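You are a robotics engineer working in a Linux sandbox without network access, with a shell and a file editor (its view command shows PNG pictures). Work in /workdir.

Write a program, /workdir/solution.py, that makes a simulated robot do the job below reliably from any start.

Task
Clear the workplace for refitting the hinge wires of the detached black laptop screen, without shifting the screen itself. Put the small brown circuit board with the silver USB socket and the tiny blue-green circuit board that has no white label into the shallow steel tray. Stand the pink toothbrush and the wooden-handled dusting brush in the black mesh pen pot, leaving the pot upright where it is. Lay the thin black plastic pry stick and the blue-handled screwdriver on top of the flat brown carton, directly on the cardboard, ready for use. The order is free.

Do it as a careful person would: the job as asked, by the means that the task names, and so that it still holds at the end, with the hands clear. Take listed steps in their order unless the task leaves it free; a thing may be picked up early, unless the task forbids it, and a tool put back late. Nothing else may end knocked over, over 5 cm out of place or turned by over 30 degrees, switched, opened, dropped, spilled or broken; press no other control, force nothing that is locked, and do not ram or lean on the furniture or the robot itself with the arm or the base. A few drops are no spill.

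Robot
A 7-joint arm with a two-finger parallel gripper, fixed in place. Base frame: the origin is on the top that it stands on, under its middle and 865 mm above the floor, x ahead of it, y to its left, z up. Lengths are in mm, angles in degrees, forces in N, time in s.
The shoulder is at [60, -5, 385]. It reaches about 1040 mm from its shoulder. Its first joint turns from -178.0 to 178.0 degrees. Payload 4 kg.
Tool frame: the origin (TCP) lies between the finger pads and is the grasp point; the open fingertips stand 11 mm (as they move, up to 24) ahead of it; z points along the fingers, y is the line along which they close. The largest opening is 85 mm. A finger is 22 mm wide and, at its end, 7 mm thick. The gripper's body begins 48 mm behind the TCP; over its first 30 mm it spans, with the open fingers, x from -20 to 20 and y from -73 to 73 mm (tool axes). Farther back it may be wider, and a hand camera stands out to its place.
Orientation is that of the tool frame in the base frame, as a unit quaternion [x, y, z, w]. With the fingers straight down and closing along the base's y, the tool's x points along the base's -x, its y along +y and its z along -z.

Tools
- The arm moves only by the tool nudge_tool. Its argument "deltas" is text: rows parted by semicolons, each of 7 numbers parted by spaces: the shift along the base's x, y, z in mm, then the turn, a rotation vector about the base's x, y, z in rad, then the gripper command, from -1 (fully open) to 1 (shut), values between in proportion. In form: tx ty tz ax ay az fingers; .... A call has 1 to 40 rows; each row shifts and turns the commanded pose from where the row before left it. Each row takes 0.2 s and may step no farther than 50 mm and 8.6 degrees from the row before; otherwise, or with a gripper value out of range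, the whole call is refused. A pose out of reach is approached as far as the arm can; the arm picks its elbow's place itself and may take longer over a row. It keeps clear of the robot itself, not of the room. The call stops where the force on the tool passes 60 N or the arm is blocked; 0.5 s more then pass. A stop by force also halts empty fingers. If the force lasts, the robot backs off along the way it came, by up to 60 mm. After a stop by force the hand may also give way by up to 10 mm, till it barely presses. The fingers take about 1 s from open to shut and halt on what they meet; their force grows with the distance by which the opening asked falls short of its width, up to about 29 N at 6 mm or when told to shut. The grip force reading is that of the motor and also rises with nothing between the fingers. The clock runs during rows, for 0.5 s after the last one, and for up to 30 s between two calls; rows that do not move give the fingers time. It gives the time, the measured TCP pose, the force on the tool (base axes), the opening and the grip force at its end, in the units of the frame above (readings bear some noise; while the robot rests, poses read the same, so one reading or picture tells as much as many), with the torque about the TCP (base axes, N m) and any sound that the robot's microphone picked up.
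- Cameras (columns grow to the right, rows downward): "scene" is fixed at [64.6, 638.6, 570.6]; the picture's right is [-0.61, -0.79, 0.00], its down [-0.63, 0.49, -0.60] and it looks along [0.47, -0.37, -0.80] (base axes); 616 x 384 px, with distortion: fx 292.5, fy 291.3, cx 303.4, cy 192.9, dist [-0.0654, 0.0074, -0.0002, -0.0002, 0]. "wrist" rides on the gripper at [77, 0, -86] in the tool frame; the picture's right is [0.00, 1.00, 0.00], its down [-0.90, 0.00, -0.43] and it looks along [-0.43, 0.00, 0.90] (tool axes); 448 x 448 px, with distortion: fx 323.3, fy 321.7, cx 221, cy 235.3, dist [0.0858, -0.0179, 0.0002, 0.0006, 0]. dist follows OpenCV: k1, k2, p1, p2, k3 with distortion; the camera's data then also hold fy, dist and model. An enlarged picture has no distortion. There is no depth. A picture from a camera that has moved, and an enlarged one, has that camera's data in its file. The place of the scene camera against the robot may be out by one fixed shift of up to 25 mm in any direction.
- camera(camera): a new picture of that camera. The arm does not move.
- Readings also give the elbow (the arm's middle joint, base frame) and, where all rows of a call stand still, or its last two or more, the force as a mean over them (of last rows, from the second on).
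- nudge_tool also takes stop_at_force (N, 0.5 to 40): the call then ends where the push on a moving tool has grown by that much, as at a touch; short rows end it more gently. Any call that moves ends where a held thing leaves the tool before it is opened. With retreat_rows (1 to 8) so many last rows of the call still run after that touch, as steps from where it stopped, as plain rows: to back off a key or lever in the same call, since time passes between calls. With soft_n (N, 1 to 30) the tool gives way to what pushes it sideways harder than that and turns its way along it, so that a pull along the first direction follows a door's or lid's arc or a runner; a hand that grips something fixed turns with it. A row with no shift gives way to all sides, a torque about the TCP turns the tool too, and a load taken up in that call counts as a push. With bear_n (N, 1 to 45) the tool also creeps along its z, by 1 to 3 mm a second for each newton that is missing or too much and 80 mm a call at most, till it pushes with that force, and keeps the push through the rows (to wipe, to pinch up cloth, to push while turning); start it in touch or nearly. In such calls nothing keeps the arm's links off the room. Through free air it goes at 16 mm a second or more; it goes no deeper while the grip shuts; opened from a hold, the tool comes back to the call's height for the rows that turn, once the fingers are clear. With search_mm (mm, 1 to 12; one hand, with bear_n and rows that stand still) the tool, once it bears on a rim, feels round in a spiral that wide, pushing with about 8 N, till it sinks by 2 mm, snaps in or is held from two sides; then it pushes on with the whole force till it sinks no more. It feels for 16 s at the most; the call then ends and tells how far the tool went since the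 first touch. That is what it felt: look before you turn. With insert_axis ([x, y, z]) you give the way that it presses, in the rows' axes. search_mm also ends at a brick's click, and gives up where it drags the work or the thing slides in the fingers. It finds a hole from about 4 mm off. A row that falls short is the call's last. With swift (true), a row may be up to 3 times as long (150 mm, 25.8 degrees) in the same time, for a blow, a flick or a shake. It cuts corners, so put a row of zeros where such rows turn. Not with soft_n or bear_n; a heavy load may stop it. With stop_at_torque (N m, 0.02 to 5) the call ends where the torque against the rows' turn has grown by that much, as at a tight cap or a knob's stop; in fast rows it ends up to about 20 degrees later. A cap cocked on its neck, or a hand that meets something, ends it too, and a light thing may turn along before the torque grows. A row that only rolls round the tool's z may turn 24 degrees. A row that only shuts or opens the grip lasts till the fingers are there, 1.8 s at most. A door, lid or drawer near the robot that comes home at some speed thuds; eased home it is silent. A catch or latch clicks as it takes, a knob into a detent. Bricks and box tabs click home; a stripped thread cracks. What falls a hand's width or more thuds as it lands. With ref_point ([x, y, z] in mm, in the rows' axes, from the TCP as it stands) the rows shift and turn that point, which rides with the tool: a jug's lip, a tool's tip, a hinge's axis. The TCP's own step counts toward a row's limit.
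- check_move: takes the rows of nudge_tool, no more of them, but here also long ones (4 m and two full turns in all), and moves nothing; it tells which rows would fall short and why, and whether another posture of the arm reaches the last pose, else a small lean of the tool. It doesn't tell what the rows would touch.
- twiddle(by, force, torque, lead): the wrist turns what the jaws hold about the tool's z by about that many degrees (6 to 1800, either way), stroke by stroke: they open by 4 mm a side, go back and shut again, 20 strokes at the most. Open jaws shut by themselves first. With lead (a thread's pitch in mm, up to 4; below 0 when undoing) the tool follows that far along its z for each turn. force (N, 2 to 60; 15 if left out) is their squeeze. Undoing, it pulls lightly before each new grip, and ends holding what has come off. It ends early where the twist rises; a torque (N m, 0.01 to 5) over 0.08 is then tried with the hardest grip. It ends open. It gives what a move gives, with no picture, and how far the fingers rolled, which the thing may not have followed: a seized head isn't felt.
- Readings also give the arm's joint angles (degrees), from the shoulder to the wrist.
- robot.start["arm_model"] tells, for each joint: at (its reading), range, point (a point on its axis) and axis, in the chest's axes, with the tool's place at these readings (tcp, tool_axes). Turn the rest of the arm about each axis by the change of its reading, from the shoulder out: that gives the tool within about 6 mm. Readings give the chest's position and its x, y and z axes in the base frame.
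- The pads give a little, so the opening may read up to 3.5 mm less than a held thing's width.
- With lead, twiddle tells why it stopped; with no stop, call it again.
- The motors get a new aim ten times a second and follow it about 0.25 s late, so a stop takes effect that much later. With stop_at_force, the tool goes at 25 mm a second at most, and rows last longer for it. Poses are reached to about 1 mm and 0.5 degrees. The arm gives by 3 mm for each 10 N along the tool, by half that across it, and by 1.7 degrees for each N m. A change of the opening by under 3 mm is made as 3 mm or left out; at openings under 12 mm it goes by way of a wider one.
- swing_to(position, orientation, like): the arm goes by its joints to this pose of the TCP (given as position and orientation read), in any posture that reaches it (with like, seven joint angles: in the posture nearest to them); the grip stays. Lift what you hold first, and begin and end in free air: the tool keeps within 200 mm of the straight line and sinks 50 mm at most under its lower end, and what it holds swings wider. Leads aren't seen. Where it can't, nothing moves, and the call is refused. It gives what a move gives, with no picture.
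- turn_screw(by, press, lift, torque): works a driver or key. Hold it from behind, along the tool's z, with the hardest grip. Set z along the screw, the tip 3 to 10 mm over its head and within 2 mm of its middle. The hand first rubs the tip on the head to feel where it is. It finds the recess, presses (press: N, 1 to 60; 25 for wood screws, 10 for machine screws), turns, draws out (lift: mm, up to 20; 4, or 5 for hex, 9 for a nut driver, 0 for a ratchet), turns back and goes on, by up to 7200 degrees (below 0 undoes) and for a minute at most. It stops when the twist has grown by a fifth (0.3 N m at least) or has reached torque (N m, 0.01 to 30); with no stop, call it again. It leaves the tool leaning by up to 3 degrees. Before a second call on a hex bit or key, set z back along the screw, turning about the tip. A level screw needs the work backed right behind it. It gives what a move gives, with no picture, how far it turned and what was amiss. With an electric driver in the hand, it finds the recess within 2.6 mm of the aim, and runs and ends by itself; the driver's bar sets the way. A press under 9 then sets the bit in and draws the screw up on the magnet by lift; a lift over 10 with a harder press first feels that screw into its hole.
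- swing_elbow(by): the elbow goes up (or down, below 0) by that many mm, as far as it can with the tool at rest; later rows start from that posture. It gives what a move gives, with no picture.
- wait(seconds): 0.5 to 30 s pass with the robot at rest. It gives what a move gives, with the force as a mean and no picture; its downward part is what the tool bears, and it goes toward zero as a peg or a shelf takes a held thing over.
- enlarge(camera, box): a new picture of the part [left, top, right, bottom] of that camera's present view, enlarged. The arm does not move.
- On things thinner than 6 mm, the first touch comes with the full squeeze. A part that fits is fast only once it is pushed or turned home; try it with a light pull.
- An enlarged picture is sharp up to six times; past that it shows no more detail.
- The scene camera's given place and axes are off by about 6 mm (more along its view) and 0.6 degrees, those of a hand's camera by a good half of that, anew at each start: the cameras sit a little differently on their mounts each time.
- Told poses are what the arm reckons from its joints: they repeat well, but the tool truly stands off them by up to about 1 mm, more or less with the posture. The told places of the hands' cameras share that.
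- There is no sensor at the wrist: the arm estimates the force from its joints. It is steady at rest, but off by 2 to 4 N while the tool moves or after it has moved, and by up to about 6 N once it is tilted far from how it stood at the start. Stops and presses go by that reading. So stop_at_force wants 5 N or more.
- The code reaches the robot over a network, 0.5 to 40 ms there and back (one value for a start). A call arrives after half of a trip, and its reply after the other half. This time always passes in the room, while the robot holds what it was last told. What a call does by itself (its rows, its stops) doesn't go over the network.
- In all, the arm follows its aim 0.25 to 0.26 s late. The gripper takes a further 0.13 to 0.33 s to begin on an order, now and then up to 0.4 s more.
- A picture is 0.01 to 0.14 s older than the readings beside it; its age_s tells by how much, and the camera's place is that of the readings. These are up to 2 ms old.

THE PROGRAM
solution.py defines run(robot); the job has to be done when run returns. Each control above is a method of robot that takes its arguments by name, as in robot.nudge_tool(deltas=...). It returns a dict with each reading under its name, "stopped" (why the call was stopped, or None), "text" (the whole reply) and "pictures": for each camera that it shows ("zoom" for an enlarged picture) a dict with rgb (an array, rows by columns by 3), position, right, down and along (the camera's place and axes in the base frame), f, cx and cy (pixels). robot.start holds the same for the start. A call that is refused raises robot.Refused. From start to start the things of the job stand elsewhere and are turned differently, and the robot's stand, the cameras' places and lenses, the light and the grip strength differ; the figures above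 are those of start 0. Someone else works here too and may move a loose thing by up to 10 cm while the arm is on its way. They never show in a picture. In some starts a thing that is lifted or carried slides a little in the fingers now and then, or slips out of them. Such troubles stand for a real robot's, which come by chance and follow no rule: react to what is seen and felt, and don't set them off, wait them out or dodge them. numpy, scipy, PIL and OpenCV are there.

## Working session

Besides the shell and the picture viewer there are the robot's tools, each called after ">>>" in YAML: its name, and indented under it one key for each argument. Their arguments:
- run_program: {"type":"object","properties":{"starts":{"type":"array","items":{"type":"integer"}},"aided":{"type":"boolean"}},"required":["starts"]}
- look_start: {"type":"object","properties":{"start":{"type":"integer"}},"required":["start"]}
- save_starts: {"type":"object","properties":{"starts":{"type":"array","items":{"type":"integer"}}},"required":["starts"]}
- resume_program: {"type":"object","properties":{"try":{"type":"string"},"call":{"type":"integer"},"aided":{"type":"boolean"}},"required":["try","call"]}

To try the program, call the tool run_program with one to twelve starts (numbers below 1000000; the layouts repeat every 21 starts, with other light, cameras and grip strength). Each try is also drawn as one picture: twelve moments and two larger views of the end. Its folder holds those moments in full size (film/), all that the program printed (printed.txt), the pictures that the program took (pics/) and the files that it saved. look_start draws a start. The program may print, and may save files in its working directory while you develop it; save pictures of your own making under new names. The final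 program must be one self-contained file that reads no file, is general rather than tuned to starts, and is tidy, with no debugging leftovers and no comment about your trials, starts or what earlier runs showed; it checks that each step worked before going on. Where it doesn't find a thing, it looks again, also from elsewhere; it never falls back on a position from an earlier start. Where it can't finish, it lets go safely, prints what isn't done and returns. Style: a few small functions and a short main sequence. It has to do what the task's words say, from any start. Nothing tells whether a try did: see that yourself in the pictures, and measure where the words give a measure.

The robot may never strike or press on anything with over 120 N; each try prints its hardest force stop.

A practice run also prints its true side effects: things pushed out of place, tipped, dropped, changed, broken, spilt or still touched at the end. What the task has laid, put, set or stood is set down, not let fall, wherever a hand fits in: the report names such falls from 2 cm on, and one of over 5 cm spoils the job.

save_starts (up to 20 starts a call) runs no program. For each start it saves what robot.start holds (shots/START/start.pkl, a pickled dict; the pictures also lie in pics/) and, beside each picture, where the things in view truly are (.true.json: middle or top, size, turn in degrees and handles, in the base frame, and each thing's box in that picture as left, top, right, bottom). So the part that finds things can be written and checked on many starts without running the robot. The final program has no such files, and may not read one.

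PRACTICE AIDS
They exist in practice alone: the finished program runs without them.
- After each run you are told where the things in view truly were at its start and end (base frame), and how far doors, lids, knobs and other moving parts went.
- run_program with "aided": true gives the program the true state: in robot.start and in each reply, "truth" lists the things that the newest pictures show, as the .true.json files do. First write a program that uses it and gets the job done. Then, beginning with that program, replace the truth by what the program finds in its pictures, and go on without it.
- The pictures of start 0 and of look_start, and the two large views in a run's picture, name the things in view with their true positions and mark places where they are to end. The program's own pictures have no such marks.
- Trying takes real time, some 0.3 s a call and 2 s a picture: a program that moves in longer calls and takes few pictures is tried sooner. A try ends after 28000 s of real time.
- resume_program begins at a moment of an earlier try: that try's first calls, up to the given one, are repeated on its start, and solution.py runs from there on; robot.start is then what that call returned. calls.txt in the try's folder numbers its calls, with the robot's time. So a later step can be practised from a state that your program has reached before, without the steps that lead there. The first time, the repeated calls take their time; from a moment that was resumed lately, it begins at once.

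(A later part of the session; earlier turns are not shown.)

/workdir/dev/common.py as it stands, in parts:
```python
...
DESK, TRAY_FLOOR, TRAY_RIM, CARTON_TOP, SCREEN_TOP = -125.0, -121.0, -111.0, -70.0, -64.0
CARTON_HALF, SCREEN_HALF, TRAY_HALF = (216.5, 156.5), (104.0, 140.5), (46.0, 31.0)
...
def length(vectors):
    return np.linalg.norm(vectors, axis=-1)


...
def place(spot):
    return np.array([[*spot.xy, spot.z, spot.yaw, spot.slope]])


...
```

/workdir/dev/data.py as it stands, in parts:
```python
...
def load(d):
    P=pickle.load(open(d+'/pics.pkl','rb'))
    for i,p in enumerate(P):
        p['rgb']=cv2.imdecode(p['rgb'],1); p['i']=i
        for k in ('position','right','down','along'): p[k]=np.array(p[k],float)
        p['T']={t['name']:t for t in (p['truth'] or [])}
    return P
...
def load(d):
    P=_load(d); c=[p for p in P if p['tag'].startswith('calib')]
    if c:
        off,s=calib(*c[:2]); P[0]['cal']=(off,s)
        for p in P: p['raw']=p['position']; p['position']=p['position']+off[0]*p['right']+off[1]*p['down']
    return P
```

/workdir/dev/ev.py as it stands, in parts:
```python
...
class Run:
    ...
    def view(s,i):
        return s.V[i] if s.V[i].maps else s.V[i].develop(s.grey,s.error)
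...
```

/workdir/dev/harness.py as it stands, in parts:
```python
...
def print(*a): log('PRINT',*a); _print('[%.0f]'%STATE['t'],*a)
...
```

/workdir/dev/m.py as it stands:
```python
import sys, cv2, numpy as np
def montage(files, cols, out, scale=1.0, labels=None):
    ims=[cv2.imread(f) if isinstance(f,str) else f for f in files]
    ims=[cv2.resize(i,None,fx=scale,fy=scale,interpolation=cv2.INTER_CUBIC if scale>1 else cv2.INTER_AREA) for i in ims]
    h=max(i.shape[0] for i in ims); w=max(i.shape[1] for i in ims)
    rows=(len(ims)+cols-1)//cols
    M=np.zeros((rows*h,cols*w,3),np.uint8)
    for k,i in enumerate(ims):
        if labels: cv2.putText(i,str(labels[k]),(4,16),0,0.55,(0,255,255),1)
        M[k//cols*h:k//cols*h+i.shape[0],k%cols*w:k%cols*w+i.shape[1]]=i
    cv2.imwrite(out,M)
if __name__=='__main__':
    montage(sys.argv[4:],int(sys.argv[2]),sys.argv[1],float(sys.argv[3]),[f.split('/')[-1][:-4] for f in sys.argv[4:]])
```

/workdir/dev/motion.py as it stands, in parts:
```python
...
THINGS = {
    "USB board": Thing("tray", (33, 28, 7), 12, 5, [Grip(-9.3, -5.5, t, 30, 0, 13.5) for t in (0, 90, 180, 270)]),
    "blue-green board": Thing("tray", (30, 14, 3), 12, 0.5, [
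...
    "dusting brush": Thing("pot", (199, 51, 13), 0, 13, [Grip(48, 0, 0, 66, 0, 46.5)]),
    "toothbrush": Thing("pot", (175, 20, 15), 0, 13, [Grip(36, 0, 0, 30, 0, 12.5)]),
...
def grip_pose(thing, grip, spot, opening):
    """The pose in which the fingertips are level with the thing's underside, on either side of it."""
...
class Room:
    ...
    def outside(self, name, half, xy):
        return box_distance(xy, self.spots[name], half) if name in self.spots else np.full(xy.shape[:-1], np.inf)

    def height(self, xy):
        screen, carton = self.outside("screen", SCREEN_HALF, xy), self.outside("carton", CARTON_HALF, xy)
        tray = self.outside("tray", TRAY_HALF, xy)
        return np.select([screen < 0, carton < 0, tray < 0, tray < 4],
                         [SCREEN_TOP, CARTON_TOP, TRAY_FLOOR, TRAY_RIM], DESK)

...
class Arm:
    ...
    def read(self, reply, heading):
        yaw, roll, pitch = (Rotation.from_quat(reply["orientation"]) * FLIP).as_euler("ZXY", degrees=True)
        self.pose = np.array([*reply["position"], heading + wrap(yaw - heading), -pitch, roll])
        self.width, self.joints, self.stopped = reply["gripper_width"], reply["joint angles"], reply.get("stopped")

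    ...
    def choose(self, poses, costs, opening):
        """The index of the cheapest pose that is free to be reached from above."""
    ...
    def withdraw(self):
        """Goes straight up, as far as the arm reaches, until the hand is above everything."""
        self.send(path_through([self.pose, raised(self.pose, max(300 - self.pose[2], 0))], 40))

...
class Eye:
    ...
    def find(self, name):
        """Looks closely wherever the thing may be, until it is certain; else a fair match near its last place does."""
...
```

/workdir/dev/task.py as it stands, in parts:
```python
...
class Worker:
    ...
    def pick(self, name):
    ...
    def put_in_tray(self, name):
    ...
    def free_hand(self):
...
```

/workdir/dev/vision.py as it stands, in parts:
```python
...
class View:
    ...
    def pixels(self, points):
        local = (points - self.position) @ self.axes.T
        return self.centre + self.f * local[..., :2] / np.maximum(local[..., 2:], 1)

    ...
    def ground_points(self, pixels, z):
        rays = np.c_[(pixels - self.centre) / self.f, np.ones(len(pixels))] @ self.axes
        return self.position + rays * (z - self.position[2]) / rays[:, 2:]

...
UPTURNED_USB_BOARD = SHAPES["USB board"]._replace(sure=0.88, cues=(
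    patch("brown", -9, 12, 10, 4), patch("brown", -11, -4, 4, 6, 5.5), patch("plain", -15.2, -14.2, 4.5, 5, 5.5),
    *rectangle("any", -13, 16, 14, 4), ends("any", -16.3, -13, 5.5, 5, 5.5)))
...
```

```bash
cd /workdir; cat dev/motion.py dev/task.py
```

```text
# ---------------------------------------------------------------- how the things are gripped

# A grip: its point and turn on the thing, the opening before, the opening asked and the width then held.
Grip = namedtuple("Grip", "x y turn opening squeeze width cost pitch roll", defaults=[0, 0, 0])
# A thing: where it belongs, its size, the best pitch of the hand, the depth that the fingers get, its grips.
Thing = namedtuple("Thing", "goal size pitch bite grips")

THINGS = {
    "USB board": Thing("tray", (33, 28, 7), 12, 5, [Grip(-9.3, -5.5, t, 30, 0, 13.5) for t in (0, 90, 180, 270)]),
    "blue-green board": Thing("tray", (30, 14, 3), 12, 0.5, [
        *(Grip(0, 0, t, 40, 27, 29) for t in (90, 270)), *(Grip(0, 0, t, 24, 11, 12.9, 80) for t in (0, 180))]),
    "dusting brush": Thing("pot", (199, 51, 13), 0, 13, [Grip(48, 0, 0, 66, 0, 46.5)]),
    "toothbrush": Thing("pot", (175, 20, 15), 0, 13, [Grip(36, 0, 0, 30, 0, 12.5)]),
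    "pry stick": Thing("carton", (150, 6, 5), 6, 5, [
        Grip(x, 0, t, 20, 0, 6, abs(x) / 4) for x in (0, -18, 18, -36, 36) for t in (0, 180)]),
    "screwdriver": Thing("carton", (125, 11, 11), 6, 10, [
        Grip(x, 0, t, 25, 0, 10.5, abs(x + 18) / 4) for x in (-18, -32, -5) for t in (0, 180)]),
}
UPTURNED_GRIP = Grip(-4, 0, 180, 42, 0, 28)  # for a USB board that has fallen on its face


def grip_pose(thing, grip, spot, opening):
    """The pose in which the fingertips are level with the thing's underside, on either side of it."""
    side, facing = np.sign(grip.pitch), unit(grip.turn)
    ahead = min(11, thing.bite / 2 / max(np.tan(np.radians(abs(grip.pitch))), 1e-3))
    point = np.r_[[grip.x, grip.y] - side * ahead * facing, (opening / 2 + 7) * abs(np.sin(np.radians(grip.roll)))]
    return pose_with([-11 * side, 0, fingertip(opening)], placed(point[None], place(spot))[0, 0],
                     spot.yaw + grip.turn, grip.pitch + spot.slope * facing[0], grip.roll)


def spine(thing, grip):
    """Points along a held thing, from its foot to its head, in the tool's frame."""
    pose = grip_pose(thing, grip, Spot(np.zeros(2), 0, 0), grip.width)
    points = grid(np.linspace(-0.5, 0.5, 7) * thing.size[0], [0], [thing.size[2] / 2])
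    return rotation(pose).inv().apply(points - pose[:3])


def fingerprints(pose, opening):
    """Points on the ends of both fingers."""
    across = np.outer([-1, 1], opening / 2 + np.array([-1, 3.5, 8])).ravel()
    return pose[:3] + rotation(pose).apply(grid(np.linspace(-11, 11, 5), across, [fingertip(opening)]))


# ---------------------------------------------------------------- the room

class Room:
    """Where things were last seen, and the heights and obstacles that follow from that."""

    def __init__(self):
        self.spots, self.last_held, self.pot_filled = {}, {}, False

    def outside(self, name, half, xy):
        return box_distance(xy, self.spots[name], half) if name in self.spots else np.full(xy.shape[:-1], np.inf)

    def height(self, xy):
        screen, carton = self.outside("screen", SCREEN_HALF, xy), self.outside("carton", CARTON_HALF, xy)
        tray = self.outside("tray", TRAY_HALF, xy)
        return np.select([screen < 0, carton < 0, tray < 0, tray < 4],
                         [SCREEN_TOP, CARTON_TOP, TRAY_FLOOR, TRAY_RIM], DESK)

    def seat(self, name, xy):
        """The height at which a thing would lie at these points; NaN where it is not sought."""
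        if name in ("carton", "screen", "can"):
            return np.full(len(xy), SCREEN_TOP if name == "screen" else CARTON_TOP)
        if name in ("pot", "tray"):
            return np.where(self.height(xy) < CARTON_TOP, DESK, np.nan)
        sought = (length(xy - SHOULDER[:2]) < REACH) & (length(xy - self.last_held.get(name, xy)) < 280)
        if name == "pry stick":  # the screen's black rim looks just like it
            sought &= self.outside("screen", SCREEN_HALF, xy) > 8
        return np.where(sought, self.height(xy), np.nan)

    def posts(self):
        """The tall obstacles, as (xy, radius, top)."""
        if "can" in self.spots:
            yield self.spots["can"].xy, CAN_RADIUS, CARTON_TOP + CAN_HEIGHT
        if "pot" in self.spots:
            xy = self.spots["pot"].xy
            yield xy, POT_RADIUS + 2, DESK + POT_HEIGHT + 3
            if self.pot_filled:
                yield xy + 55 * unit(azimuth(xy)), 40, DESK + 185

    def clearance(self, points):
        xy, z = points[..., :2], points[..., 2]
        beside_carton = np.maximum(self.outside("carton", CARTON_HALF, xy) - 4, 0)
        gaps = [z - DESK + 8, np.hypot(beside_carton, np.maximum(z - CARTON_TOP, 0)) + 8]
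        gaps += [np.hypot(np.maximum(length(xy - centre) - radius, 0), np.maximum(z - top, 0))
                 for centre, radius, top in self.posts()]
        return np.min(gaps, axis=0)


# ---------------------------------------------------------------- the arm

Load = namedtuple("Load", "name grip origin")


class Arm:
    """Moves the hand, keeps it clear of the room and notices when what it holds is lost."""

    def __init__(self, robot, room):
        self.robot, self.room, self.command, self.load = robot, room, -1.0, None
        self.read(robot.start, azimuth(np.array(robot.start["position"])) + robot.start["joint angles"][6])

    def read(self, reply, heading):
        yaw, roll, pitch = (Rotation.from_quat(reply["orientation"]) * FLIP).as_euler("ZXY", degrees=True)
        self.pose = np.array([*reply["position"], heading + wrap(yaw - heading), -pitch, roll])
        self.width, self.joints, self.stopped = reply["gripper_width"], reply["joint angles"], reply.get("stopped")

    def send(self, path, **options):
        turns = rotation(path)
        rows = np.c_[np.diff(path[:, :3], axis=0), (turns[1:] * turns[:-1].inv()).as_rotvec()]
        deltas = ";".join(" ".join(f"{value:.4f}" for value in (*row, self.command)) for row in rows)
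        self.read(self.robot.nudge_tool(deltas=deltas, **options), path[len(path) // 2, 3])
        if self.load:
            self.check_load(*self.load)

    def check_load(self, name, grip, origin):
        self.room.last_held[name] = self.pose[:2]
        if self.width < grip.width - min(5, (grip.width - grip.squeeze) / 2):
            self.load = None
            self.room.spots[name] = origin._replace(xy=self.pose[:2], z=self.room.height(self.pose[:2]), slope=0)
            raise Trouble(f"the {name} slipped out")

    def fingers(self, opening):
        command = float(np.clip(1 - opening / 42.7, -1, 1))
        if command != self.command:
            self.command = command
            self.send(np.array([self.pose, self.pose]))

    def move(self, *poses, step=40):
        path = path_through([self.pose, *poses], step)
        for k in range(1, len(path), 40):
            self.send(path[k - 1:k + 40])
            if np.abs(self.pose - path[k:k + 40][-1]).max() > 12:
                raise Trouble(f"the arm fell short ({self.stopped})")

    def feel(self, *poses, step=3, force=5):
        """Moves slowly through the poses; tells whether a touch ended that."""
        self.send(path_through([self.pose, *poses], step), stop_at_force=force)
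        return bool(self.stopped)

    def margins(self, poses, opening, loaded=False):
        """How far each pose is from an obstacle or from the limits of the arm."""
        balls = [(0, 0, z, 45) for z in range(-110, -340, -45)] + [(80, 0, -95, 28)]
        for side in (-1, 1):
            balls += [(0, side * (opening / 2 + 10), 0, 12), (0, side * max(42, opening / 2 + 8), -48, 25),
                      (55, side * 28, -160, 28)]
        if loaded:
            thing = THINGS[self.load.name]
            balls += [(*point, thing.size[1] / 3) for point in spine(thing, self.load.grip)]
        balls, axes = np.array(balls), rotation(poses).as_matrix()
        gaps = self.room.clearance(poses[:, None, :3] + np.einsum("nij,kj->nki", axes, balls[:, :3])) - balls[:, 3]
        stretch = length(poses[:, :3] - 309.5 * axes[:, :, 2] - SHOULDER)
        return np.min([gaps.min(1), 740 - stretch, stretch - 270, 170 - abs(poses[:, 3] - azimuth(poses))], axis=0)

    def choose(self, poses, costs, opening):
        """The index of the cheapest pose that is free to be reached from above."""
        poses = np.array(poses)
        margins = np.minimum(self.margins(poses, opening), self.margins(raised(poses, 40), opening))
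        if margins.max() < 6:
            raise Trouble("no pose is within reach and clear")
        costs = np.array(costs) + abs(poses[:, 3] - azimuth(poses)) / 15 + np.maximum(18 - margins, 0) ** 2
        return int(np.argmin(np.where(margins < 6, np.inf, costs)))

    def spare(self, route):
        """The least room to spare on a route; near its ends, it may be as tight as they are."""
        margins = self.margins(path_through([self.pose, *route], 16), self.width, bool(self.load))
        growth = 3.0 * np.arange(len(margins))
        return (margins - np.minimum(np.minimum(margins[0] + growth, margins[-1] + growth[::-1]), 24)).min()

    def cross_to(self, goal):
        """Goes to a pose by the lowest route that is clear."""
        routes, outward = [], np.r_[100 * unit(azimuth((self.pose + goal) / 2)), 0, 0, 0, 0]
        for height in range(-15, 340, 45):
            a, b = (raised(pose, max(height - pose[2], 0)) for pose in (self.pose, goal))
            routes += [[a, b, goal], [a, (a + b) / 2 + outward, b, goal]]
        spare = np.array([self.spare(route) for route in routes])
        if spare.max() < -24:
            raise Trouble("no route is clear")
        self.move(*routes[np.argmax(spare >= min(spare.max(), 0) - 2)])

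    def travel(self, goal):
        """Goes to a pose with the elbow up; the hand swings level or back only in the arm's plane."""
        if abs(self.joints[2]) > 20:
            self.read(self.robot.swing_elbow(by=200), self.pose[3])
        for pose in (self.pose, goal):
            if pose[4] > 50:
                self.cross_to(np.r_[pose[:3], azimuth(pose), 35, 0])
        self.cross_to(goal)

    def withdraw(self):
        """Goes straight up, as far as the arm reaches, until the hand is above everything."""
        self.send(path_through([self.pose, raised(self.pose, max(300 - self.pose[2], 0))], 40))

    def let_go(self, opening):
        """Opens the fingers and draws them back."""
        self.load = None
        self.fingers(opening)
        self.move(raised(self.pose, 20) - np.r_[rotation(self.pose).apply([0, 0, 65]), 0, 0, 0], step=18)


# ---------------------------------------------------------------- the eye

class Eye:
    """Finds things with the hand's camera and enters them in the room."""

    SWEEPS = [(690, 490, 530), (520, 720, 450), (620, 440, 490)]  # two distances from the shoulder, and a height

    def __init__(self, arm, room):
        self.arm, self.room, self.sweeps, self.letdowns = arm, room, 0, defaultdict(list)
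        self.grey, self.error, self.overview, self.view = None, np.zeros(6), [], None

    def snap(self):
        rows, columns = self.arm.robot.start["pictures"]["wrist"]["rgb"].shape[:2]
        reply = self.arm.robot.enlarge(camera="wrist", box=[0, 0, columns, rows])
        return View(reply["pictures"]["zoom"], self.arm.pose, self.arm.width)

    def survey(self):
        """Takes a zigzag row of pictures from high up, each time from elsewhere."""
        *radii, height = self.SWEEPS[self.sweeps % len(self.SWEEPS)]
        self.sweeps, views, headings = self.sweeps + 1, [], np.linspace(-33, 81, 11)
        self.arm.fingers(85)
        for k, heading in enumerate(headings if azimuth(self.arm.pose) < headings.mean() else headings[::-1]):
            where = [*(SHOULDER[:2] + radii[k % 2] * unit(heading)), height]
            self.arm.travel(pose_with(CAMERA, where, heading, CAMERA_TILT))
            views.append(self.snap())
        if self.grey is None:
            self.grey = np.median([log_colour(view.rgb[:280]) for view in views], axis=(0, 1, 2))
        self.overview = [view.develop(self.grey, self.error) for view in views]

    def look(self, spot, distance, turn=0, tilt=0):
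        """Looks at a spot from above, or turned and tilted from there, as nearly as the room allows."""
        self.arm.fingers(85)
        options = grid([0, 60, 130, 220], [0, -40, 40], np.arange(-20, 25, 5))
        poses = [pose_with(CAMERA + (distance + farther) * CAMERA_AXIS, [*spot.xy, spot.z],
                           azimuth(spot.xy) + heading, CAMERA_TILT + pitch) for farther, heading, pitch in options]
        self.arm.travel(poses[self.arm.choose(poses, abs(options - [0, turn, tilt]) @ [0.25, 0.2, 1], 85)])
        return self.snap().develop(self.grey, self.error)

    def calibrate(self, spots):
        """Measures the camera's error, with light cardboard behind the fingertips."""
        for spot in spots:
            opened = self.look(spot._replace(xy=spot.xy + 45 * unit(azimuth(spot.xy))), 480)
            self.arm.fingers(0)
            shut = self.snap()
            tip_pixel = fingertip_pixel(opened, shut)
            if tip_pixel is not None:
                self.error = camera_error([*self.overview, opened], shut, tip_pixel)
                self.overview = [view.develop(self.grey, self.error) for view in self.overview]
                return
        raise Trouble("the camera could not be calibrated")

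    def search(self, views, name, centre=SHOULDER[:2], radius=REACH):
        shapes = [SHAPES[name], *([UPTURNED_USB_BOARD] if name == "USB board" and self.letdowns[name] else [])]
        spots = [detect(views, shape, partial(self.room.seat, name), centre, radius) for shape in shapes]
        return sorted(sum(spots, []), key=partial(self.trust, name), reverse=True)

    def make_out(self, name, *region):
        """Finds a large thing in the survey, or failing that in another."""
        for attempt in range(len(self.SWEEPS)):
            if attempt or not self.overview:
                self.survey()
            spots = self.search(self.overview, name, *region)
            if spots and spots[0].score > SHAPES[name].sure:
                self.room.spots[name] = spots[0]
                return spots[0]
        raise Missing(f"the {name} was not found")

    def leads(self, name):
        """Places worth a close look: where the thing last was, then what one survey or another suggests."""
        last = self.room.spots.get(name)
        if last:
            yield last
        for fresh in (last, True):
            if fresh:
                self.survey()
            tried = []
            for spot in self.search(self.overview, name):
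                if len(tried) < 4 and spot.score > 0.42 and all(length(spot.xy - xy) > 60 for xy in tried):
                    tried.append(spot.xy)
                    yield spot

    def inspect(self, name, lead):
        """The best match in a close look at a lead."""
        self.view = self.look(lead, SHAPES[name].distance)
        spots = [*self.search([self.view], name, lead.xy, 130), track(self.view, lead)]
< truncated lines 286-318 >
...the {name} was not found")
            spot = self.inspect(name, max(fair, key=trust))
        self.room.spots[name] = spot
        return spot

    def still_there(self, name):
        """Checks, from where the hand is, that a thing has stayed put, and refines its spot."""
        self.view = self.snap().develop(self.grey, self.error)
        old = self.room.spots[name]
        new = track(self.view, old)
        if new.score > old.shape.sure - 0.2:
            self.room.spots[name] = new
        return new.score > 0.45 and length(new.xy - old.xy) < 10 and abs(new.yaw - old.yaw) < 10


# ---------------------------------------------------------------- where to grip and where to lay

def clutter(view, spot, points):
    """How surely each of the points falls on something other than the bare ground round a spot."""
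    around = np.c_[spot.xy + grid(np.arange(-50, 51, 5), np.arange(-50, 51, 5)), np.full(21 * 21, spot.z)]
    bare = np.nanmedian(view.sample("any", around[None])[0], axis=0)
    return np.nan_to_num(ramp(length(view.sample("any", points) - bare), 0.6, 1.2), nan=0.3)


def way_out(room, view, name, spot):
    """The shift that takes a thing on the desk over bare ground into the open; None if it is as free as can be."""
    size = np.array(THINGS[name].size[:2])
    around = placed(grid(*(np.arange(-half, half, 3) for half in size / 2 + 18), [0]), place(spot))[0]
    shifts = np.r_[np.zeros((1, 3)), np.c_[45 * unit(np.arange(0, 360, 15)), np.zeros(24)]]
    crowded = []
    for share in (0.3, 0.65, 1):
        points = around + share * shifts[:, None]
        others = clutter(view, spot, points) * (box_distance(points[..., :2], spot, size / 2) > 3)
        crowded.append((others + 2 * (room.height(points[..., :2]) > DESK)).mean(1))
    best = np.argmin(np.mean(crowded, 0) + crowded[-1])
    return shifts[best] if crowded[-1][best] < crowded[-1][0] - 0.01 else None


def bare_cardboard(views, carton):
    """Spots on the carton with room for a tool, best first."""
    places = grid(np.arange(-200, 201, 12), np.arange(-132, 133, 12), [CARTON_TOP], np.arange(0, 180, 30), [0])
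    places[:, :2], places[:, 3] = carton.xy + turned(places[:, :2], carton.yaw), places[:, 3] + carton.yaw
    near, far = (support(views, Cue("card", grid(np.linspace(-x, x, 30), np.linspace(-y, y, 9), [0])), places, 0)
                 for x, y in ((84, 20), (96, 38)))
    scores = 0.85 * near + 0.15 * far
    return [Spot(places[k, :2], places[k, 3], CARTON_TOP, score=scores[k]) for k in np.argsort(-scores)[:120]]


def crowding(room, name, spot, pose, opening):
    """How closely a board laid here, or the fingers, would come to the tray's wall or to another thing."""
    outline = spot.xy + turned(grid([-0.5, 0, 0.5], [-0.5, 0, 0.5]) * THINGS[name].size[:2], spot.yaw)
    points = np.r_[outline, fingerprints(pose, opening)[:, :2]]
    gaps = [room.outside(other, np.divide(THINGS[other].size[:2], 2), points) for other in THINGS if other != name]
    return max(7 - np.min([-room.outside("tray", TRAY_HALF, points), *gaps]), 0) ** 2


# ---------------------------------------------------------------- the steps

class Worker:
    """Does and checks the steps of the job."""

    def __init__(self, robot):
        self.room = Room()
        self.arm = Arm(robot, self.room)
        self.eye = Eye(self.arm, self.room)
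        self.tries, self.homes, self.troubles = Counter(), {}, (Trouble, robot.Refused)

    def explore(self):
        """Calibrates the camera and finds what things lie on and what the hand has to avoid."""
        self.arm.withdraw()
        carton = self.eye.make_out("carton")
        self.eye.calibrate(bare_cardboard(self.eye.overview, carton)[::30])
        self.eye.make_out("screen", self.eye.make_out("carton").xy, 250)
        for name in ("can", "pot"):
            with suppress(Trouble):
                self.eye.find(name)

    def find_pot(self):
        """The pot; once things stand in it, it is known by its place and its rim."""
        if "pot" in self.room.spots:
            self.eye.look(self.room.spots["pot"], SHAPES["pot"].distance)
            if self.eye.still_there("pot"):
                return self.room.spots["pot"]
        return self.eye.find("pot")

    def plan_grip(self, name, spot):
        """The grip whose fingers find bare ground, as upright as may be and unlike those that failed."""
        thing, thin = THINGS[name], THINGS[name].bite < 2  # a thin board is only caught by a corner of the fingers
        if spot.shape is UPTURNED_USB_BOARD:  # the hand starts leaning back, so that it can turn the board over
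            thing = thing._replace(pitch=-40, grips=[UPTURNED_GRIP])
        grips = [grip._replace(opening=opening, pitch=pitch, roll=roll) for grip in thing.grips
                 for opening in (grip.opening, (grip.opening + grip.width + 2) / 2)
                 for pitch in range(-24, 43, 6) if abs(pitch) > 8 or not thin
                 for roll in ([0] if thin else [0, -8, 8, -16, 16])]
        poses = [grip_pose(thing, grip, spot, grip.opening) for grip in grips]
        prints = np.array([fingerprints(pose, grip.opening) for pose, grip in zip(poses, grips)])
        blocked = (self.room.height(prints[..., :2]) > prints[..., 2] + 1 + thing.bite / 2).any(1)
        costs = [grip.cost + 20 * self.tries[name, grip[:3]] + abs(grip.pitch - thing.pitch) + 5 * abs(grip.roll)
                 - 2 * (grip.opening - grip.width) for grip in grips]
        costs += 100 * np.sqrt(clutter(self.eye.view, spot, prints).mean(1)) + 1000 * blocked
        k = self.arm.choose(poses, costs, max(grip.opening for grip in grips))
        if blocked[k]:
            raise Trouble(f"there is no room for the fingers beside the {name}")
        return grips[k]

    def drag(self, name, spot, shift):
        """Shifts a thing along the desk, with the shut fingertips resting on it."""
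        arm, thickness, walls = self.arm, THINGS[name].size[2], self.room.spots["carton"].yaw + np.arange(0, 360, 90)
        gap, lean = self.room.outside("carton", CARTON_HALF, spot.xy), min(1.5 * thickness, 10)
        away = walls[np.argmax(self.room.outside("carton", CARTON_HALF, spot.xy + 30 * unit(walls)))]
        point = np.r_[spot.xy + max(23 - 0.8 * lean - gap, 0) * unit(away), spot.z + thickness]
        options = ((away, -lean), (away + 180, lean)) if gap < 60 else ((spot.yaw, 0), (spot.yaw + 180, 0))
        poses = [pose_with([0, 0, fingertip(0)], point, heading, pitch) for heading, pitch in options]
        pose = poses[arm.choose([raised(pose, 70) for pose in poses], [0, 0], 0)]
        arm.fingers(0)
        arm.travel(raised(pose, 70))
        if arm.feel(raised(pose, -9)) and arm.pose[2] < pose[2] + 6:
            arm.send(path_through([arm.pose, arm.pose + np.r_[shift, 0, 0, 0]], 3), bear_n=6)
        arm.move(raised(arm.pose, 70), step=15)

    def locate(self, name):
        """Finds a thing; where it could not be taken because it is hemmed in, it is first drawn into the open."""
        spot = self.eye.find(name)
        if self.eye.failures(name, spot) and self.room.height(spot.xy) == DESK and abs(spot.slope) < 12:
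            shift = way_out(self.room, self.eye.view, name, spot)
            if shift is not None:
                self.drag(name, spot, shift)
                spot = self.eye.find(name)
        return spot

    def close_in(self, name):
        """Brings the open fingers to just above a thing, checking on the way that it stays put."""
        for _ in range(4):
            grip = self.plan_grip(name, self.locate(name))
            self.arm.fingers(grip.opening)

            def pose():
                return grip_pose(THINGS[name], grip, self.room.spots[name], grip.opening)

            self.arm.travel(raised(pose(), 35))
            if self.eye.still_there(name):
                self.arm.move(raised(pose(), 15))
                if self.eye.still_there(name):
                    self.arm.move(raised(pose(), 13))
                    return grip, pose()
            self.arm.let_go(grip.opening)
        raise Trouble(f"the {name} did not stay where it was seen")

    def pick(self, name):
        arm, (grip, pose) = self.arm, self.close_in(name)
        self.tries[name, grip[:3]] += 1
        if not arm.feel(raised(pose, -9)):  # this part of the thing is off the ground
            arm.move(raised(pose, -3))
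        if arm.pose[2] > pose[2] + 3 + THINGS[name].bite / 2:
            raise Trouble(f"something is under the fingers beside the {name}")
        if not grip.squeeze:
            arm.move(raised(arm.pose, 0.7 + fingertip(grip.width) - fingertip(grip.opening)))
        arm.fingers(grip.squeeze)
        if abs(arm.width - grip.width) > (0.7 if grip.squeeze else 3):
            arm.let_go(grip.opening)
            raise Trouble(f"the fingers missed the {name}")
        arm.load = Load(name, grip, self.room.spots[name])
        self.homes.setdefault(name, self.room.spots[name])
        arm.move(raised(pose, 15), step=5)
        arm.move(raised(pose, 40), step=15)
        self.tries[name, grip[:3]] -= 1

    def lay(self, spots, cost, slack=7):
        """Sets the held thing down at the cheapest spot; it is released only where it has touched."""
        arm, (name, grip, origin) = self.arm, self.arm.load
        opening = grip.width + 9
        options = [(spot, tilt) for spot in spots for tilt in (0, 6, -6, 12, -12)]
        poses = [grip_pose(THINGS[name], grip._replace(pitch=grip.pitch + tilt), spot, opening) for spot, tilt in options]
        k = arm.choose(poses, [cost(spot, pose, opening) + 6 * abs(tilt) for (spot, tilt), pose in zip(options, poses)], opening)
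        arm.travel(raised(poses[k], 20))
        if not arm.feel(raised(poses[k], -9)) or arm.pose[2] > poses[k][2] + slack:
            raise Trouble(f"the {name} did not come to rest where it should")
        arm.move(raised(arm.pose, 0.7))
        self.room.spots[name] = options[k][0]._replace(shape=origin.shape)
        arm.let_go(opening)

    def put_in_tray(self, name):
        tray = self.eye.find("tray")
        self.pick(name)
        z, slope = (16, -88) if self.arm.load.origin.shape is UPTURNED_USB_BOARD else (0, 0)  # it then tips onto its back
        spots = [Spot(tray.xy + turned(xy, tray.yaw), tray.yaw + turn, TRAY_FLOOR + z, slope)
                 for xy in grid([-22, -18, 18, 22], [-3, 0, 3]) for turn in range(0, 360, 30)]
        self.lay(spots, lambda spot, pose, opening: crowding(self.room, name, spot, pose, opening)
                 - length(spot.xy - tray.xy) / 2)

    def lay_on_carton(self, name):
        carton = self.room.spots["carton"]
        spots = bare_cardboard([self.eye.look(carton, SHAPES["carton"].distance)], carton)
        self.pick(name)
        origin = self.arm.load.origin
        self.lay(spots + [spot._replace(yaw=spot.yaw + 180) for spot in spots],
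                 lambda spot, pose, opening: 2000 * (1 - spot.score) + length(spot.xy - origin.xy) / 20)

    def stand_in_pot(self, name):
        """Lowers a brush handle first, leaning away from the robot; the toothbrush goes beside the other."""
        arm, pot = self.arm, self.find_pot()
        self.pick(name)
        grip, heading = arm.load.grip, azimuth(pot.xy)
        foot, side = spine(THINGS[name], grip)[0], (-1) ** self.tries[name, "pot"]
        self.tries[name, "pot"] += 1
        way = ([(-10, 0, 120, 10), (-12, 6, 70, 10), (-10, 21, 50, 10), (-10, 21, 17, 12), (-10, 21, 2, 12)]
               if name == "toothbrush" else [(-10, 0, 120, 10), (-10, 0, 75, 10), (-16, 0, 17, 22), (-16, 0, 2, 22)])
        above, *inside, bottom = [
            pose_with(foot, [*(pot.xy + turned([x, side * y], heading)), DESK + z], heading, grip.pitch + 90 - lean)
            for x, y, z, lean in way]
        arm.travel(above)
        if not arm.feel(*inside, step=5, force=8):
            arm.feel(bottom)
        if arm.pose[2] > bottom[2] + 20:
            arm.move(above, step=12)
            raise Trouble(f"the {name} did not reach the bottom of the pot")
        self.room.pot_filled = True
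        arm.let_go(grip.opening)
        arm.move(raised(arm.pose, 60))

    def is_done(self, name):
        """Looks whether a thing is where it belongs."""
        goal = THINGS[name].goal
        with suppress(*self.troubles):
            if goal == "pot":
                pot = self.find_pot()
                channel, share = ("pink", 0.025) if name == "toothbrush" else ("wood", 0.09)
                mouth = np.vstack([rings(channel, radius, POT_HEIGHT).points for radius in range(8, 37, 4)])
                return support([self.eye.view], Cue(channel, mouth), place(pot), 0)[0] > share
            if goal == "tray":
                self.eye.find("tray")
            spot = self.eye.find(name)
            ends = spot.xy + np.outer([-0.3, 0.3], THINGS[name].size[0] * unit(spot.yaw))
            level = TRAY_FLOOR if goal == "tray" else CARTON_TOP
            return (self.room.height(ends) == level).all() and spot.shape is SHAPES[name]
        return False

    def free_hand(self):
        """Leaves the hand empty and clear; what it still holds goes back where it first lay."""
        with suppress(*self.troubles):
            if self.arm.load:
                return self.lay([self.homes[self.arm.load.name]], lambda *_: 0, slack=20)
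        with suppress(*self.troubles):
            if self.arm.load:
                self.arm.feel(raised(self.arm.pose, DESK - self.arm.pose[2]), step=(self.arm.pose[2] - DESK) / 39)
            self.arm.let_go(self.arm.width + 12)

    def see_to(self, name):
        """Brings a thing to where it belongs; one that fell there is taken up again and set down."""
        goal = THINGS[name].goal
        step = {"tray": self.put_in_tray, "pot": self.stand_in_pot, "carton": self.lay_on_carton}[goal]
        for attempt in range(4):
            try:
                step(name)
                settled = True
            except Missing as trouble:
                return print(trouble)
            except self.troubles as trouble:
                print(f"{name}: {trouble}")
                self.free_hand()
                if name in self.room.spots:
                    self.eye.letdowns[name].append(self.room.spots[name].xy)
                settled = goal == "pot" or attempt >= 2
            if settled and self.is_done(name):
                return


def run(robot):
    worker, left = Worker(robot), list(THINGS)
    try:
        worker.explore()
        for _ in range(2):
            for name in left:
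                worker.see_to(name)
            left = [name for name in reversed(THINGS) if not worker.is_done(name)][::-1]
            if not left:
                break
        worker.arm.withdraw()
    except worker.troubles as trouble:
        print(trouble)
        worker.free_hand()
    print("Not done: " + ", ".join(f"the {name} is not in its place" for name in left) if left else "All done.")
```

```bash
cd /workdir; sed -n 280,325p dev/motion.py; cat dev/harness.py; cat dev/sum.py; awk 'length>120 {print FILENAME": "FNR": "length}' dev/common.py dev/vision.py dev/motion.py dev/task.py; ls runs | tail -20
```

```text
                    yield spot

    def inspect(self, name, lead):
        """The best match in a close look at a lead."""
        self.view = self.look(lead, SHAPES[name].distance)
        spots = [*self.search([self.view], name, lead.xy, 130), track(self.view, lead)]
        spots.sort(key=partial(self.trust, name), reverse=True)
        return self.gauge(spots) if self.letdowns[name] and spots[0].score > 0.4 else spots[0]

    def gauge(self, spots):
        """A thing that has fallen may lie on or lean against another; two more looks from the sides tell."""
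        flat = spots[0]
        views = [self.view, *(self.look(flat, flat.shape.distance, turn, -20) for turn in (-40, 40))]
        propped = triangulate(views, spots[:3])
        if propped.score < max(refine(views, flat.shape, place(flat))[0].score + 0.03, flat.shape.sure - 0.03):
            return flat
        return track(self.view, propped)

    def failures(self, name, spot):
        """How often the thing could not be taken at this spot."""
        return sum(length(spot.xy - xy) < 15 for xy in self.letdowns[name])

    def trust(self, name, spot):
        """Above 0, a match is certain."""
        return spot.score - spot.shape.sure - 0.03 * self.failures(name, spot)

    def find(self, name):
        """Looks closely wherever the thing may be, until it is certain; else a fair match near its last place does."""
        fair, trust, last = [], partial(self.trust, name), self.room.spots.get(name)
        for lead in self.leads(name):
            with suppress(Trouble):
                spot = self.inspect(name, lead)
                if trust(spot) > 0:
                    break
                if spot.score > spot.shape.sure - 0.15 and (not last or length(spot.xy - last.xy) < 160):
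                    fair.append(spot)
        else:
            if not fair:
                raise Missing(f"the {name} was not found")
            spot = self.inspect(name, max(fair, key=trust))
        self.room.spots[name] = spot
        return spot

    def still_there(self, name):
        """Checks, from where the hand is, that a thing has stayed put, and refines its spot."""
        self.view = self.snap().develop(self.grey, self.error)


# ================= development harness (not part of the final program)
import pickle, time, traceback
TN={'carton':'flat carton','can':'foam cleaner can','pot':'pen pot','tray':'steel screw tray','USB board':'brown USB socket board','blue-green board':'small green circuit board','dusting brush':'dusting brush','toothbrush':'pink toothbrush','pry stick':'plastic pry stick','screwdriver':'small cross screwdriver'}
LOG=open('log.txt','w'); PICS=[]; TRUTH={}; STATE={'tag':'','t':0}
def log(*a): LOG.write(' '.join(map(str,a))+'\n'); LOG.flush()
_print=print
def print(*a): log('PRINT',*a); _print('[%.0f]'%STATE['t'],*a)
def R0(x): return np.round(np.asarray(x,float)).astype(int).tolist()
def note_truth(reply,held=None):
    out=''
    for t in reply.get('truth') or []:
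        o=TRUTH.get(t['name']); TRUTH[t['name']]=t
        if o and 'yaw' in t and 'centre' in t and t['name']!=held and length(np.subtract(t['centre'],o['centre']))>3.5: out+=' MOVED %s %s->%s yaw %s->%s tilt %s'%(t['name'],o['centre'],t['centre'],o['yaw'],t['yaw'],t.get('tilt'))
    return out
_read=Arm.read
def read(s,reply,heading):
    _read(s,reply,heading); STATE['t']=reply['t']; held=s.load and TN[s.load.name]; extra=note_truth(reply,held)
    if held in TRUTH: t=TRUTH[held]; extra+=' rel %s yaw %.0f tilt %s'%(R0(rotation(s.pose).inv().apply(t['centre']-s.pose[:3])),wrap(t['yaw']-s.pose[3]),t.get('tilt'))
    log('   ',reply['t'],R0(s.pose),'w',s.width,reply['finger_force'],'q',R0(s.joints),(s.stopped or '')[:44],extra)
Arm.read=read
def snap(s):
    reply=s.arm.robot.enlarge(camera='wrist',box=[0,0,448,448]); e=note_truth(reply); e and log('    pic',e)
    p=dict(reply['pictures']['zoom']); p.update(pose=s.arm.pose.copy(),width=s.arm.width,tag=STATE['tag'],truth=reply.get('truth'),error=s.error,grey=s.grey,spots={k:tuple(v[:4]) for k,v in s.room.spots.items()})
    p['rgb']=cv2.imencode('.png',p['rgb'])[1]; PICS.append(p)
    return View(reply['pictures']['zoom'],s.arm.pose,s.arm.width)
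Eye.snap=snap
def err(name,sp):
    t=TRUTH.get(TN.get(name))
    if not t: return ''
    sym=SHAPES[name].symmetry; return 'err %s %.1f'%(turned(sp.xy-t['centre'][:2],-t.get('yaw',0)).round(1),(sp.yaw-t['yaw']+sym/2)%sym-sym/2 if sym else 0)
def traced(cls,fn,tag=None,after=None):
    f=getattr(cls,fn)
    def g(s,*a,**k):
        old=STATE['tag']; name=a[0] if a and isinstance(a[0],str) else ''
        if tag: STATE['tag']=tag+(':'+TN.get(name,name) if name else '')
        try: r=f(s,*a,**k)
        except Exception as e: log('!',fn,name,repr(e)); raise
        finally: STATE['tag']=old
        log(fn,name,after(s,a,r) if after else ''); return r
    setattr(cls,fn,g)
traced(Eye,'survey','survey'); traced(Eye,'calibrate','calib',lambda s,a,r:s.error.round(2)); traced(Eye,'find','look',lambda s,a,r:'%.2f %s'%(r.score,err(a[0],r)))
traced(Eye,'search',None,lambda s,a,r:'%s n%d pic%d %s'%(a[1],len(a[0]),len(PICS)-1,' '.join('%.2f@%s'%(p.score,R0(p.xy)) for p in r[:2])))
_track=track
def track(view,spot): r=_track(view,spot); log('track %.2f moved %s %.1f pic%d'%(r.score,turned(r.xy-spot.xy,-spot.yaw).round(1),r.yaw-spot.yaw,len(PICS)-1)); return r
def tr(name):
    t=TRUTH.get(TN.get(name)); return ' true z %s tilt %s'%(t['centre'][2],t.get('tilt')) if t else ''
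def nm(sp): return next((k for k,v in SHAPES.items() if v is sp.shape),'USB board')
traced(Eye,'gauge','gauge',lambda s,a,r:'%s flat %.2f -> %.2f%s z %.0f slope %.0f %s%s'%(nm(r),a[0][0].score,r.score,'U'*(r.shape is UPTURNED_USB_BOARD),r.z,r.slope,err(nm(r),r),tr(nm(r))))
_tri=triangulate
def triangulate(views,spots): r=_tri(views,spots); shape=r.shape; log('tri %.2f vs %.2f z %.0f slope %.0f pic%d'%(r.score,refine(views,shape,place(spots[0]))[0].score,r.z,r.slope,len(PICS)-1)); return r
traced(Eye,'still_there','hover',lambda s,a,r:'%s %s'%(r,err(a[0],s.room.spots[a[0]])))
traced(Worker,'plan_grip',None,lambda s,a,r:tuple(map(float,r))); traced(Worker,'is_done','check',lambda s,a,r:r); traced(Worker,'pick'); traced(Worker,'drag',None,lambda s,a,r:'gap %.0f shift %s moved %s'%(s.room.outside('carton',CARTON_HALF,a[1].xy),R0(a[2][:2]),R0(TRUTH[TN[a[0]]]['centre'][:2]-a[1].xy) if TRUTH else '')); traced(Worker,'lay'); traced(Worker,'see_to','job'); traced(Worker,'free_hand')
_feel=Arm.feel
def feel(s,*p,**k): r=_feel(s,*p,**k); log('feel',r,'%.1f above end'%(s.pose[2]-p[-1][2])); return r
Arm.feel=feel
_run=run
def run(robot):
    t0=time.process_time()
    try: _run(robot)
    finally: pickle.dump(PICS,open('pics.pkl','wb')); log('cpu',time.process_time()-t0)
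# one-screen summary of dev runs: python3 dev/sum.py GLOB
import sys,glob,re
for d in sorted(glob.glob('/workdir/runs/'+sys.argv[1])):
    L=open(d+'/log.txt').read().splitlines(); print('==',d.split('/')[-1],L[-1][:8]); low=[]
    for i,l in enumerate(L):
        if l.startswith(('PRINT','!','DROP')) and 'All done' not in l and not l.startswith(('! pick','! lay')): print('  ',i,l[:150])
        elif re.match(r'(still_there|is_done).* False',l): print('  ',i,l[:100],'|',L[i-1][:60])
        elif 'MOVED' in l and not re.search(r'MOVED (pink|dusting).*tilt [5-8]\d',l): print('  ',i,l.split()[0],l[l.index('MOVED'):][:170])
        elif l.startswith('survey') and i>30: print('  ',i,'resurvey')
        elif l.startswith('search') and ' n1 ' in l and not L[i+2].startswith('find'): print('  ',i,'miss',l[:110])
        elif l.startswith('find') and 'err' in l:
            e=[float(x) for x in re.findall(r'-?\d+\.\d*',l[l.index('err'):])]
            if max(abs(e[0])/2,abs(e[1]))>4 or abs(e[2])>4: print('  ',i,l)
dev/task.py: 158: 122
dev/task.py: 159: 129
dev/task.py: 170: 122
023_start59
023_start61
024_start63
024_start64
024_start66
024_start69
024_start70
024_start73
024_start75
024_start76
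024_start77
024_start78
025_start79
025_start80
025_start81
026_start65
026_start82
026_start83
027_start83
028_start81
```

```bash
cd /workdir; grep -v '^    [0-9]' runs/028_start81/log.txt | cut -c1-170 | head -70
```

```text
survey  
search  carton n11 pic10 0.40@[603, -42] 0.26@[518, -44]
calibrate  [ 1.46 -4.02  8.97  0.31 -0.29 -0.29]
search  carton n11 pic12 0.43@[606, -41] 0.27@[522, -41]
search  screen n11 pic12 0.95@[673, -170] 0.95@[673, -170]
search  can n11 pic12 0.72@[415, 50] 0.72@[415, 50]
search  can n1 pic13 0.95@[412, 50] 0.95@[412, 50]
track 0.95 moved [-2. -1.] 0.0 pic13
find can 0.95 err [0.7 0.1] 0.0
search  pot n11 pic13 0.64@[783, 415] 0.64@[783, 415]
search  pot n1 pic14 0.81@[784, 415] 0.81@[784, 415]
track 0.81 moved [ 1.7 -0.4] 0.0 pic14
find pot 0.81 err [-1.8  0.7] 0.0
DROP USB board [625, 167]
search  tray n11 pic14 0.80@[546, 365] 0.80@[545, 365]
search  tray n1 pic15 0.91@[546, 364] 0.61@[544, 358]
track 0.92 moved [-1.  -0.6] 1.1 pic15
find tray 0.92 err [1.2 0.4] 0.0
search  USB board n1 pic16 0.99@[627, 192] 0.89@[629, 193]
track 0.63 moved [-4.  15.3] -20.6 pic16
tri 0.96 vs 0.93 z -122 slope 0 pic18
track 0.99 moved [-0.5  0.3] 0.0 pic18
gauge  USB board flat 0.99 -> 0.99U z -122 slope 0 err [ 0.2 -0.3] -1.9 true z -122.0 tilt 163
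find USB board 0.99 err [ 0.2 -0.3] -1.9
plan_grip USB board (-4.0, 0.0, 180.0, 42.0, 0.0, 28.0, 0.0, 12.0, 0.0)
track 0.61 moved [ 1. -1.] -52.8 pic19
still_there USB board False err [ 0.2 -0.3] -1.9
search  USB board n1 pic20 0.99@[627, 192] 0.99@[627, 192]
track 0.99 moved [ 0.3 -0.1] 1.7 pic20
tri 0.97 vs 0.97 z -122 slope 0 pic22
gauge  USB board flat 0.99 -> 0.99U z -122 slope 0 err [ 0.4 -0.4] -0.2 true z -122.0 tilt 163
find USB board 0.99 err [ 0.4 -0.4] -0.2
plan_grip USB board (-4.0, 0.0, 180.0, 42.0, 0.0, 28.0, 0.0, 12.0, 0.0)
track 0.59 moved [ 0.8 -0.7] -54.4 pic23
still_there USB board False err [ 0.4 -0.4] -0.2
search  USB board n1 pic24 0.99@[627, 192] 0.99@[627, 192]
track 0.99 moved [-0.1  0.1] 0.0 pic24
tri 0.97 vs 0.97 z -122 slope 0 pic26
gauge  USB board flat 0.99 -> 0.99U z -122 slope 0 err [ 0.3 -0.2] -0.2 true z -122.0 tilt 163
find USB board 0.99 err [ 0.3 -0.2] -0.2
plan_grip USB board (-4.0, 0.0, 180.0, 42.0, 0.0, 28.0, 0.0, 12.0, 0.0)
track 0.61 moved [ 1.  -1.5] -54.4 pic27
still_there USB board False err [ 0.3 -0.2] -0.2
search  USB board n1 pic28 0.99@[627, 192] 0.86@[627, 194]
track 0.99 moved [-0.1 -0. ] 0.0 pic28
tri 0.97 vs 0.96 z -123 slope 0 pic30
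gauge  USB board flat 0.99 -> 0.99U z -122 slope 0 err [ 0.2 -0.3] -0.2 true z -122.0 tilt 163
find USB board 0.99 err [ 0.2 -0.3] -0.2
plan_grip USB board (-4.0, 0.0, 180.0, 42.0, 0.0, 28.0, 0.0, 12.0, 0.0)
track 0.61 moved [ 1.2 -1. ] -53.9 pic31
still_there USB board False err [ 0.2 -0.3] -0.2
! pick USB board Trouble('the USB board did not stay where it was seen')
PRINT USB board: the USB board did not stay where it was seen
free_hand  
search  tray n1 pic32 0.92@[546, 364] 0.92@[546, 364]
track 0.92 moved [-0.   0.4] 0.0 pic32
find tray 0.92 err [1.2 0.7] -0.2
search  USB board n1 pic33 0.99@[627, 192] 0.99@[627, 192]
track 0.99 moved [ 0.2 -0. ] 0.0 pic33
tri 0.97 vs 0.97 z -122 slope 0 pic35
gauge  USB board flat 0.99 -> 0.99U z -122 slope 0 err [ 0.3 -0.3] -0.2 true z -122.0 tilt 163
find USB board 0.99 err [ 0.3 -0.3] -0.2
feel True 4.9 above end
drag USB board gap 23 shift [0, 45] moved [0, 0]
search  USB board n1 pic36 0.99@[627, 192] 0.86@[627, 194]
track 0.99 moved [0.1 0.3] 0.0 pic36
tri 0.97 vs 0.97 z -122 slope 0 pic38
gauge  USB board flat 0.99 -> 0.99U z -122 slope 0 err [0.4 0. ] -0.2 true z -122.0 tilt 163
find USB board 0.99 err [0.4 0. ] -0.2
plan_grip USB board (-4.0, 0.0, 180.0, 42.0, 0.0, 28.0, 0.0, 12.0, 0.0)
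```

```bash
cd /workdir; cat dev/pics.py; python3 dev/pics.py 028_start81:16,19
```

```text
# pics.py RUN:i,j RUN:k ... : raw pictures
import sys,pickle,cv2; sys.path.insert(0,'/workdir/dev')
from m import montage
ims=[];lab=[]
for a in sys.argv[1:]:
    run,I=a.split(':'); P=pickle.load(open('/workdir/runs/%s/pics.pkl'%run,'rb'))
    for i in map(int,I.split(',')): ims.append(cv2.imdecode(P[i]['rgb'],1)[...,::-1].copy()); lab.append('%s %d'%(run[9:],i))
montage(ims,4,'/workdir/dev/o1.png',.88,lab)
```

View /workdir/dev/o1.png

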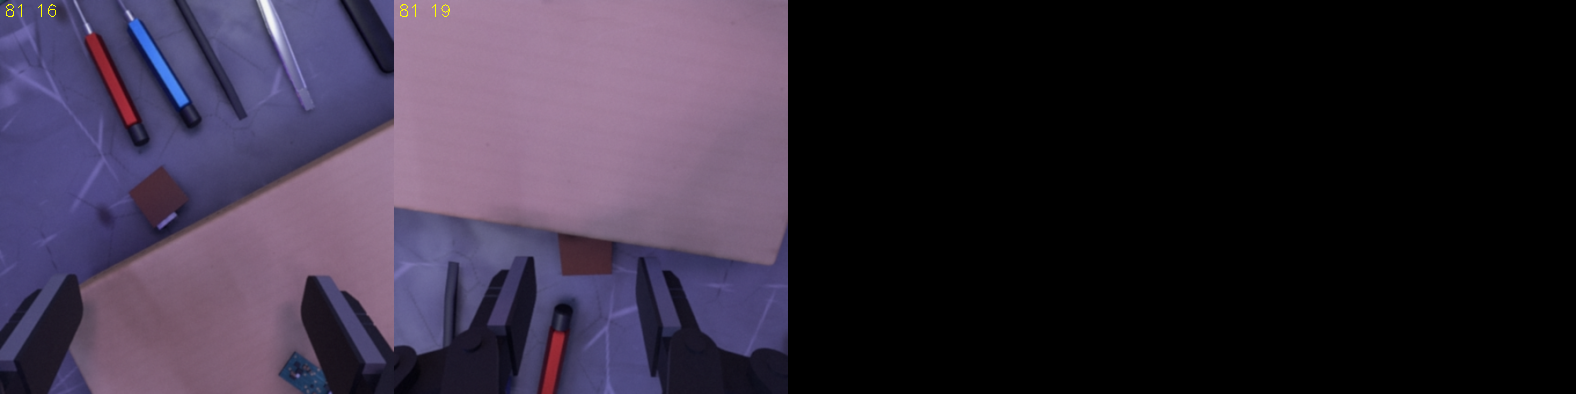

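```bash
cd /workdir; python3 - <<'E'
import re
def sub(f,a,b):
    s=open(f).read(); assert s.count(a)==1,(f,a,s.count(a)); open(f,'w').write(s.replace(a,b))
sub('dev/motion.py','''        return new.score > 0.45 and length(new.xy - old.xy) < 10 and abs(new.yaw - old.yaw) < 10
''','''        stayed = new.score > 0.45 and length(new.xy - old.xy) < 10 and abs(new.yaw - old.yaw) < 10
        return stayed or (name in THINGS and self.room.hides(self.view, old))
''')
sub('dev/motion.py','''        if new.score > old.shape.sure - 0.2:
            self.room.spots[name] = new
''','''        if new.score > old.shape.sure - 0.2:
            self.room.spots[name] = new
''')
sub('dev/motion.py','''    def posts(self):
''','''    def hides(self, view, spot):
        """Whether the carton's edge is in the way of a look at a thing on the desk."""
        crossing = view.ground_points(view.pixels(place(spot)[:, :3]), CARTON_TOP)[0, :2]
        return self.height(spot.xy) == DESK and self.outside("carton", CARTON_HALF, crossing) < 10

    def posts(self):
''')
sub('dev/task.py','''        poses = [grip_pose(THINGS[name], grip._replace(pitch=grip.pitch + tilt), spot, opening) for spot, tilt in options]
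        k = arm.choose(poses, [cost(spot, pose, opening) + 6 * abs(tilt) for (spot, tilt), pose in zip(options, poses)], opening)
''','''        poses = [grip_pose(THINGS[name], grip._replace(pitch=grip.pitch + tilt), spot, opening)
                 for spot, tilt in options]
        costs = [cost(spot, pose, opening) + 6 * abs(tilt) for (spot, tilt), pose in zip(options, poses)]
        k = arm.choose(poses, costs, opening)
''')
sub('dev/task.py','''    def put_in_tray(self, name):
        tray = self.eye.find("tray")
        self.pick(name)
        z, slope = (16, -88) if self.arm.load.origin.shape is UPTURNED_USB_BOARD else (0, 0)  # it then tips onto its back
''','''    def put_in_tray(self, name):
        """Lays a board in a free half of the tray; an upturned one is set on edge, so that it tips onto its back."""
        tray = self.eye.find("tray")
        self.pick(name)
        z, slope = (16, -88) if self.arm.load.origin.shape is UPTURNED_USB_BOARD else (0, 0)
''')
sub('dev/task.py','''        worker.arm.withdraw()
    except worker.troubles as trouble:
        print(trouble)
        worker.free_hand()
''','''    except worker.troubles as trouble:
        print(trouble)
        worker.free_hand()
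    with suppress(*worker.troubles):
        worker.arm.withdraw()
''')
E
awk 'length>120 {print FILENAME": "FNR": "length}' dev/common.py dev/vision.py dev/motion.py dev/task.py; cat dev/cfg.py dev/only.py; grep -n wait runs/026_start81/calls.txt runs/025_start81/calls.txt | head; head -5 runs/028_start81/calls.txt
```

```text
ONLY='USB board'

# resumed right after a drop: see to that thing alone
def _run(robot):
    w=Worker(robot); name=ONLY; xy=w.arm.pose[:2].copy(); w.arm.fingers(85); w.room.pot_filled=name in('toothbrush','pry stick','screwdriver'); w.explore()
    w.room.last_held[name]=xy; w.room.spots[name]=Spot(xy,0,w.room.height(xy),0,SHAPES[name]); w.eye.letdowns[name].append(xy); log('DROP',name,R0(xy))
    w.homes[name]=Spot(w.room.spots['carton'].xy+turned([-60,100],w.room.spots['carton'].yaw),45,CARTON_TOP,0,SHAPES[name])
    w.see_to(name); w.arm.withdraw()
runs/025_start81/calls.txt:58:58 96.9 s wait
runs/025_start81/calls.txt:190:190 280.9 s wait
runs/025_start81/calls.txt:466:466 672.7 s wait
runs/025_start81/calls.txt:553:553 785.4 s wait
runs/025_start81/calls.txt:705:705 994.2 s wait
runs/025_start81/calls.txt:1171:1171 1722.5 s wait
1 1.2 s nudge_tool
2 1.9 s nudge_tool
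3 3.5 s swing_elbow
4 10.4 s nudge_tool
5 10.4 s enlargegrep: runs/026_start81/calls.txt: No such file or directory
```

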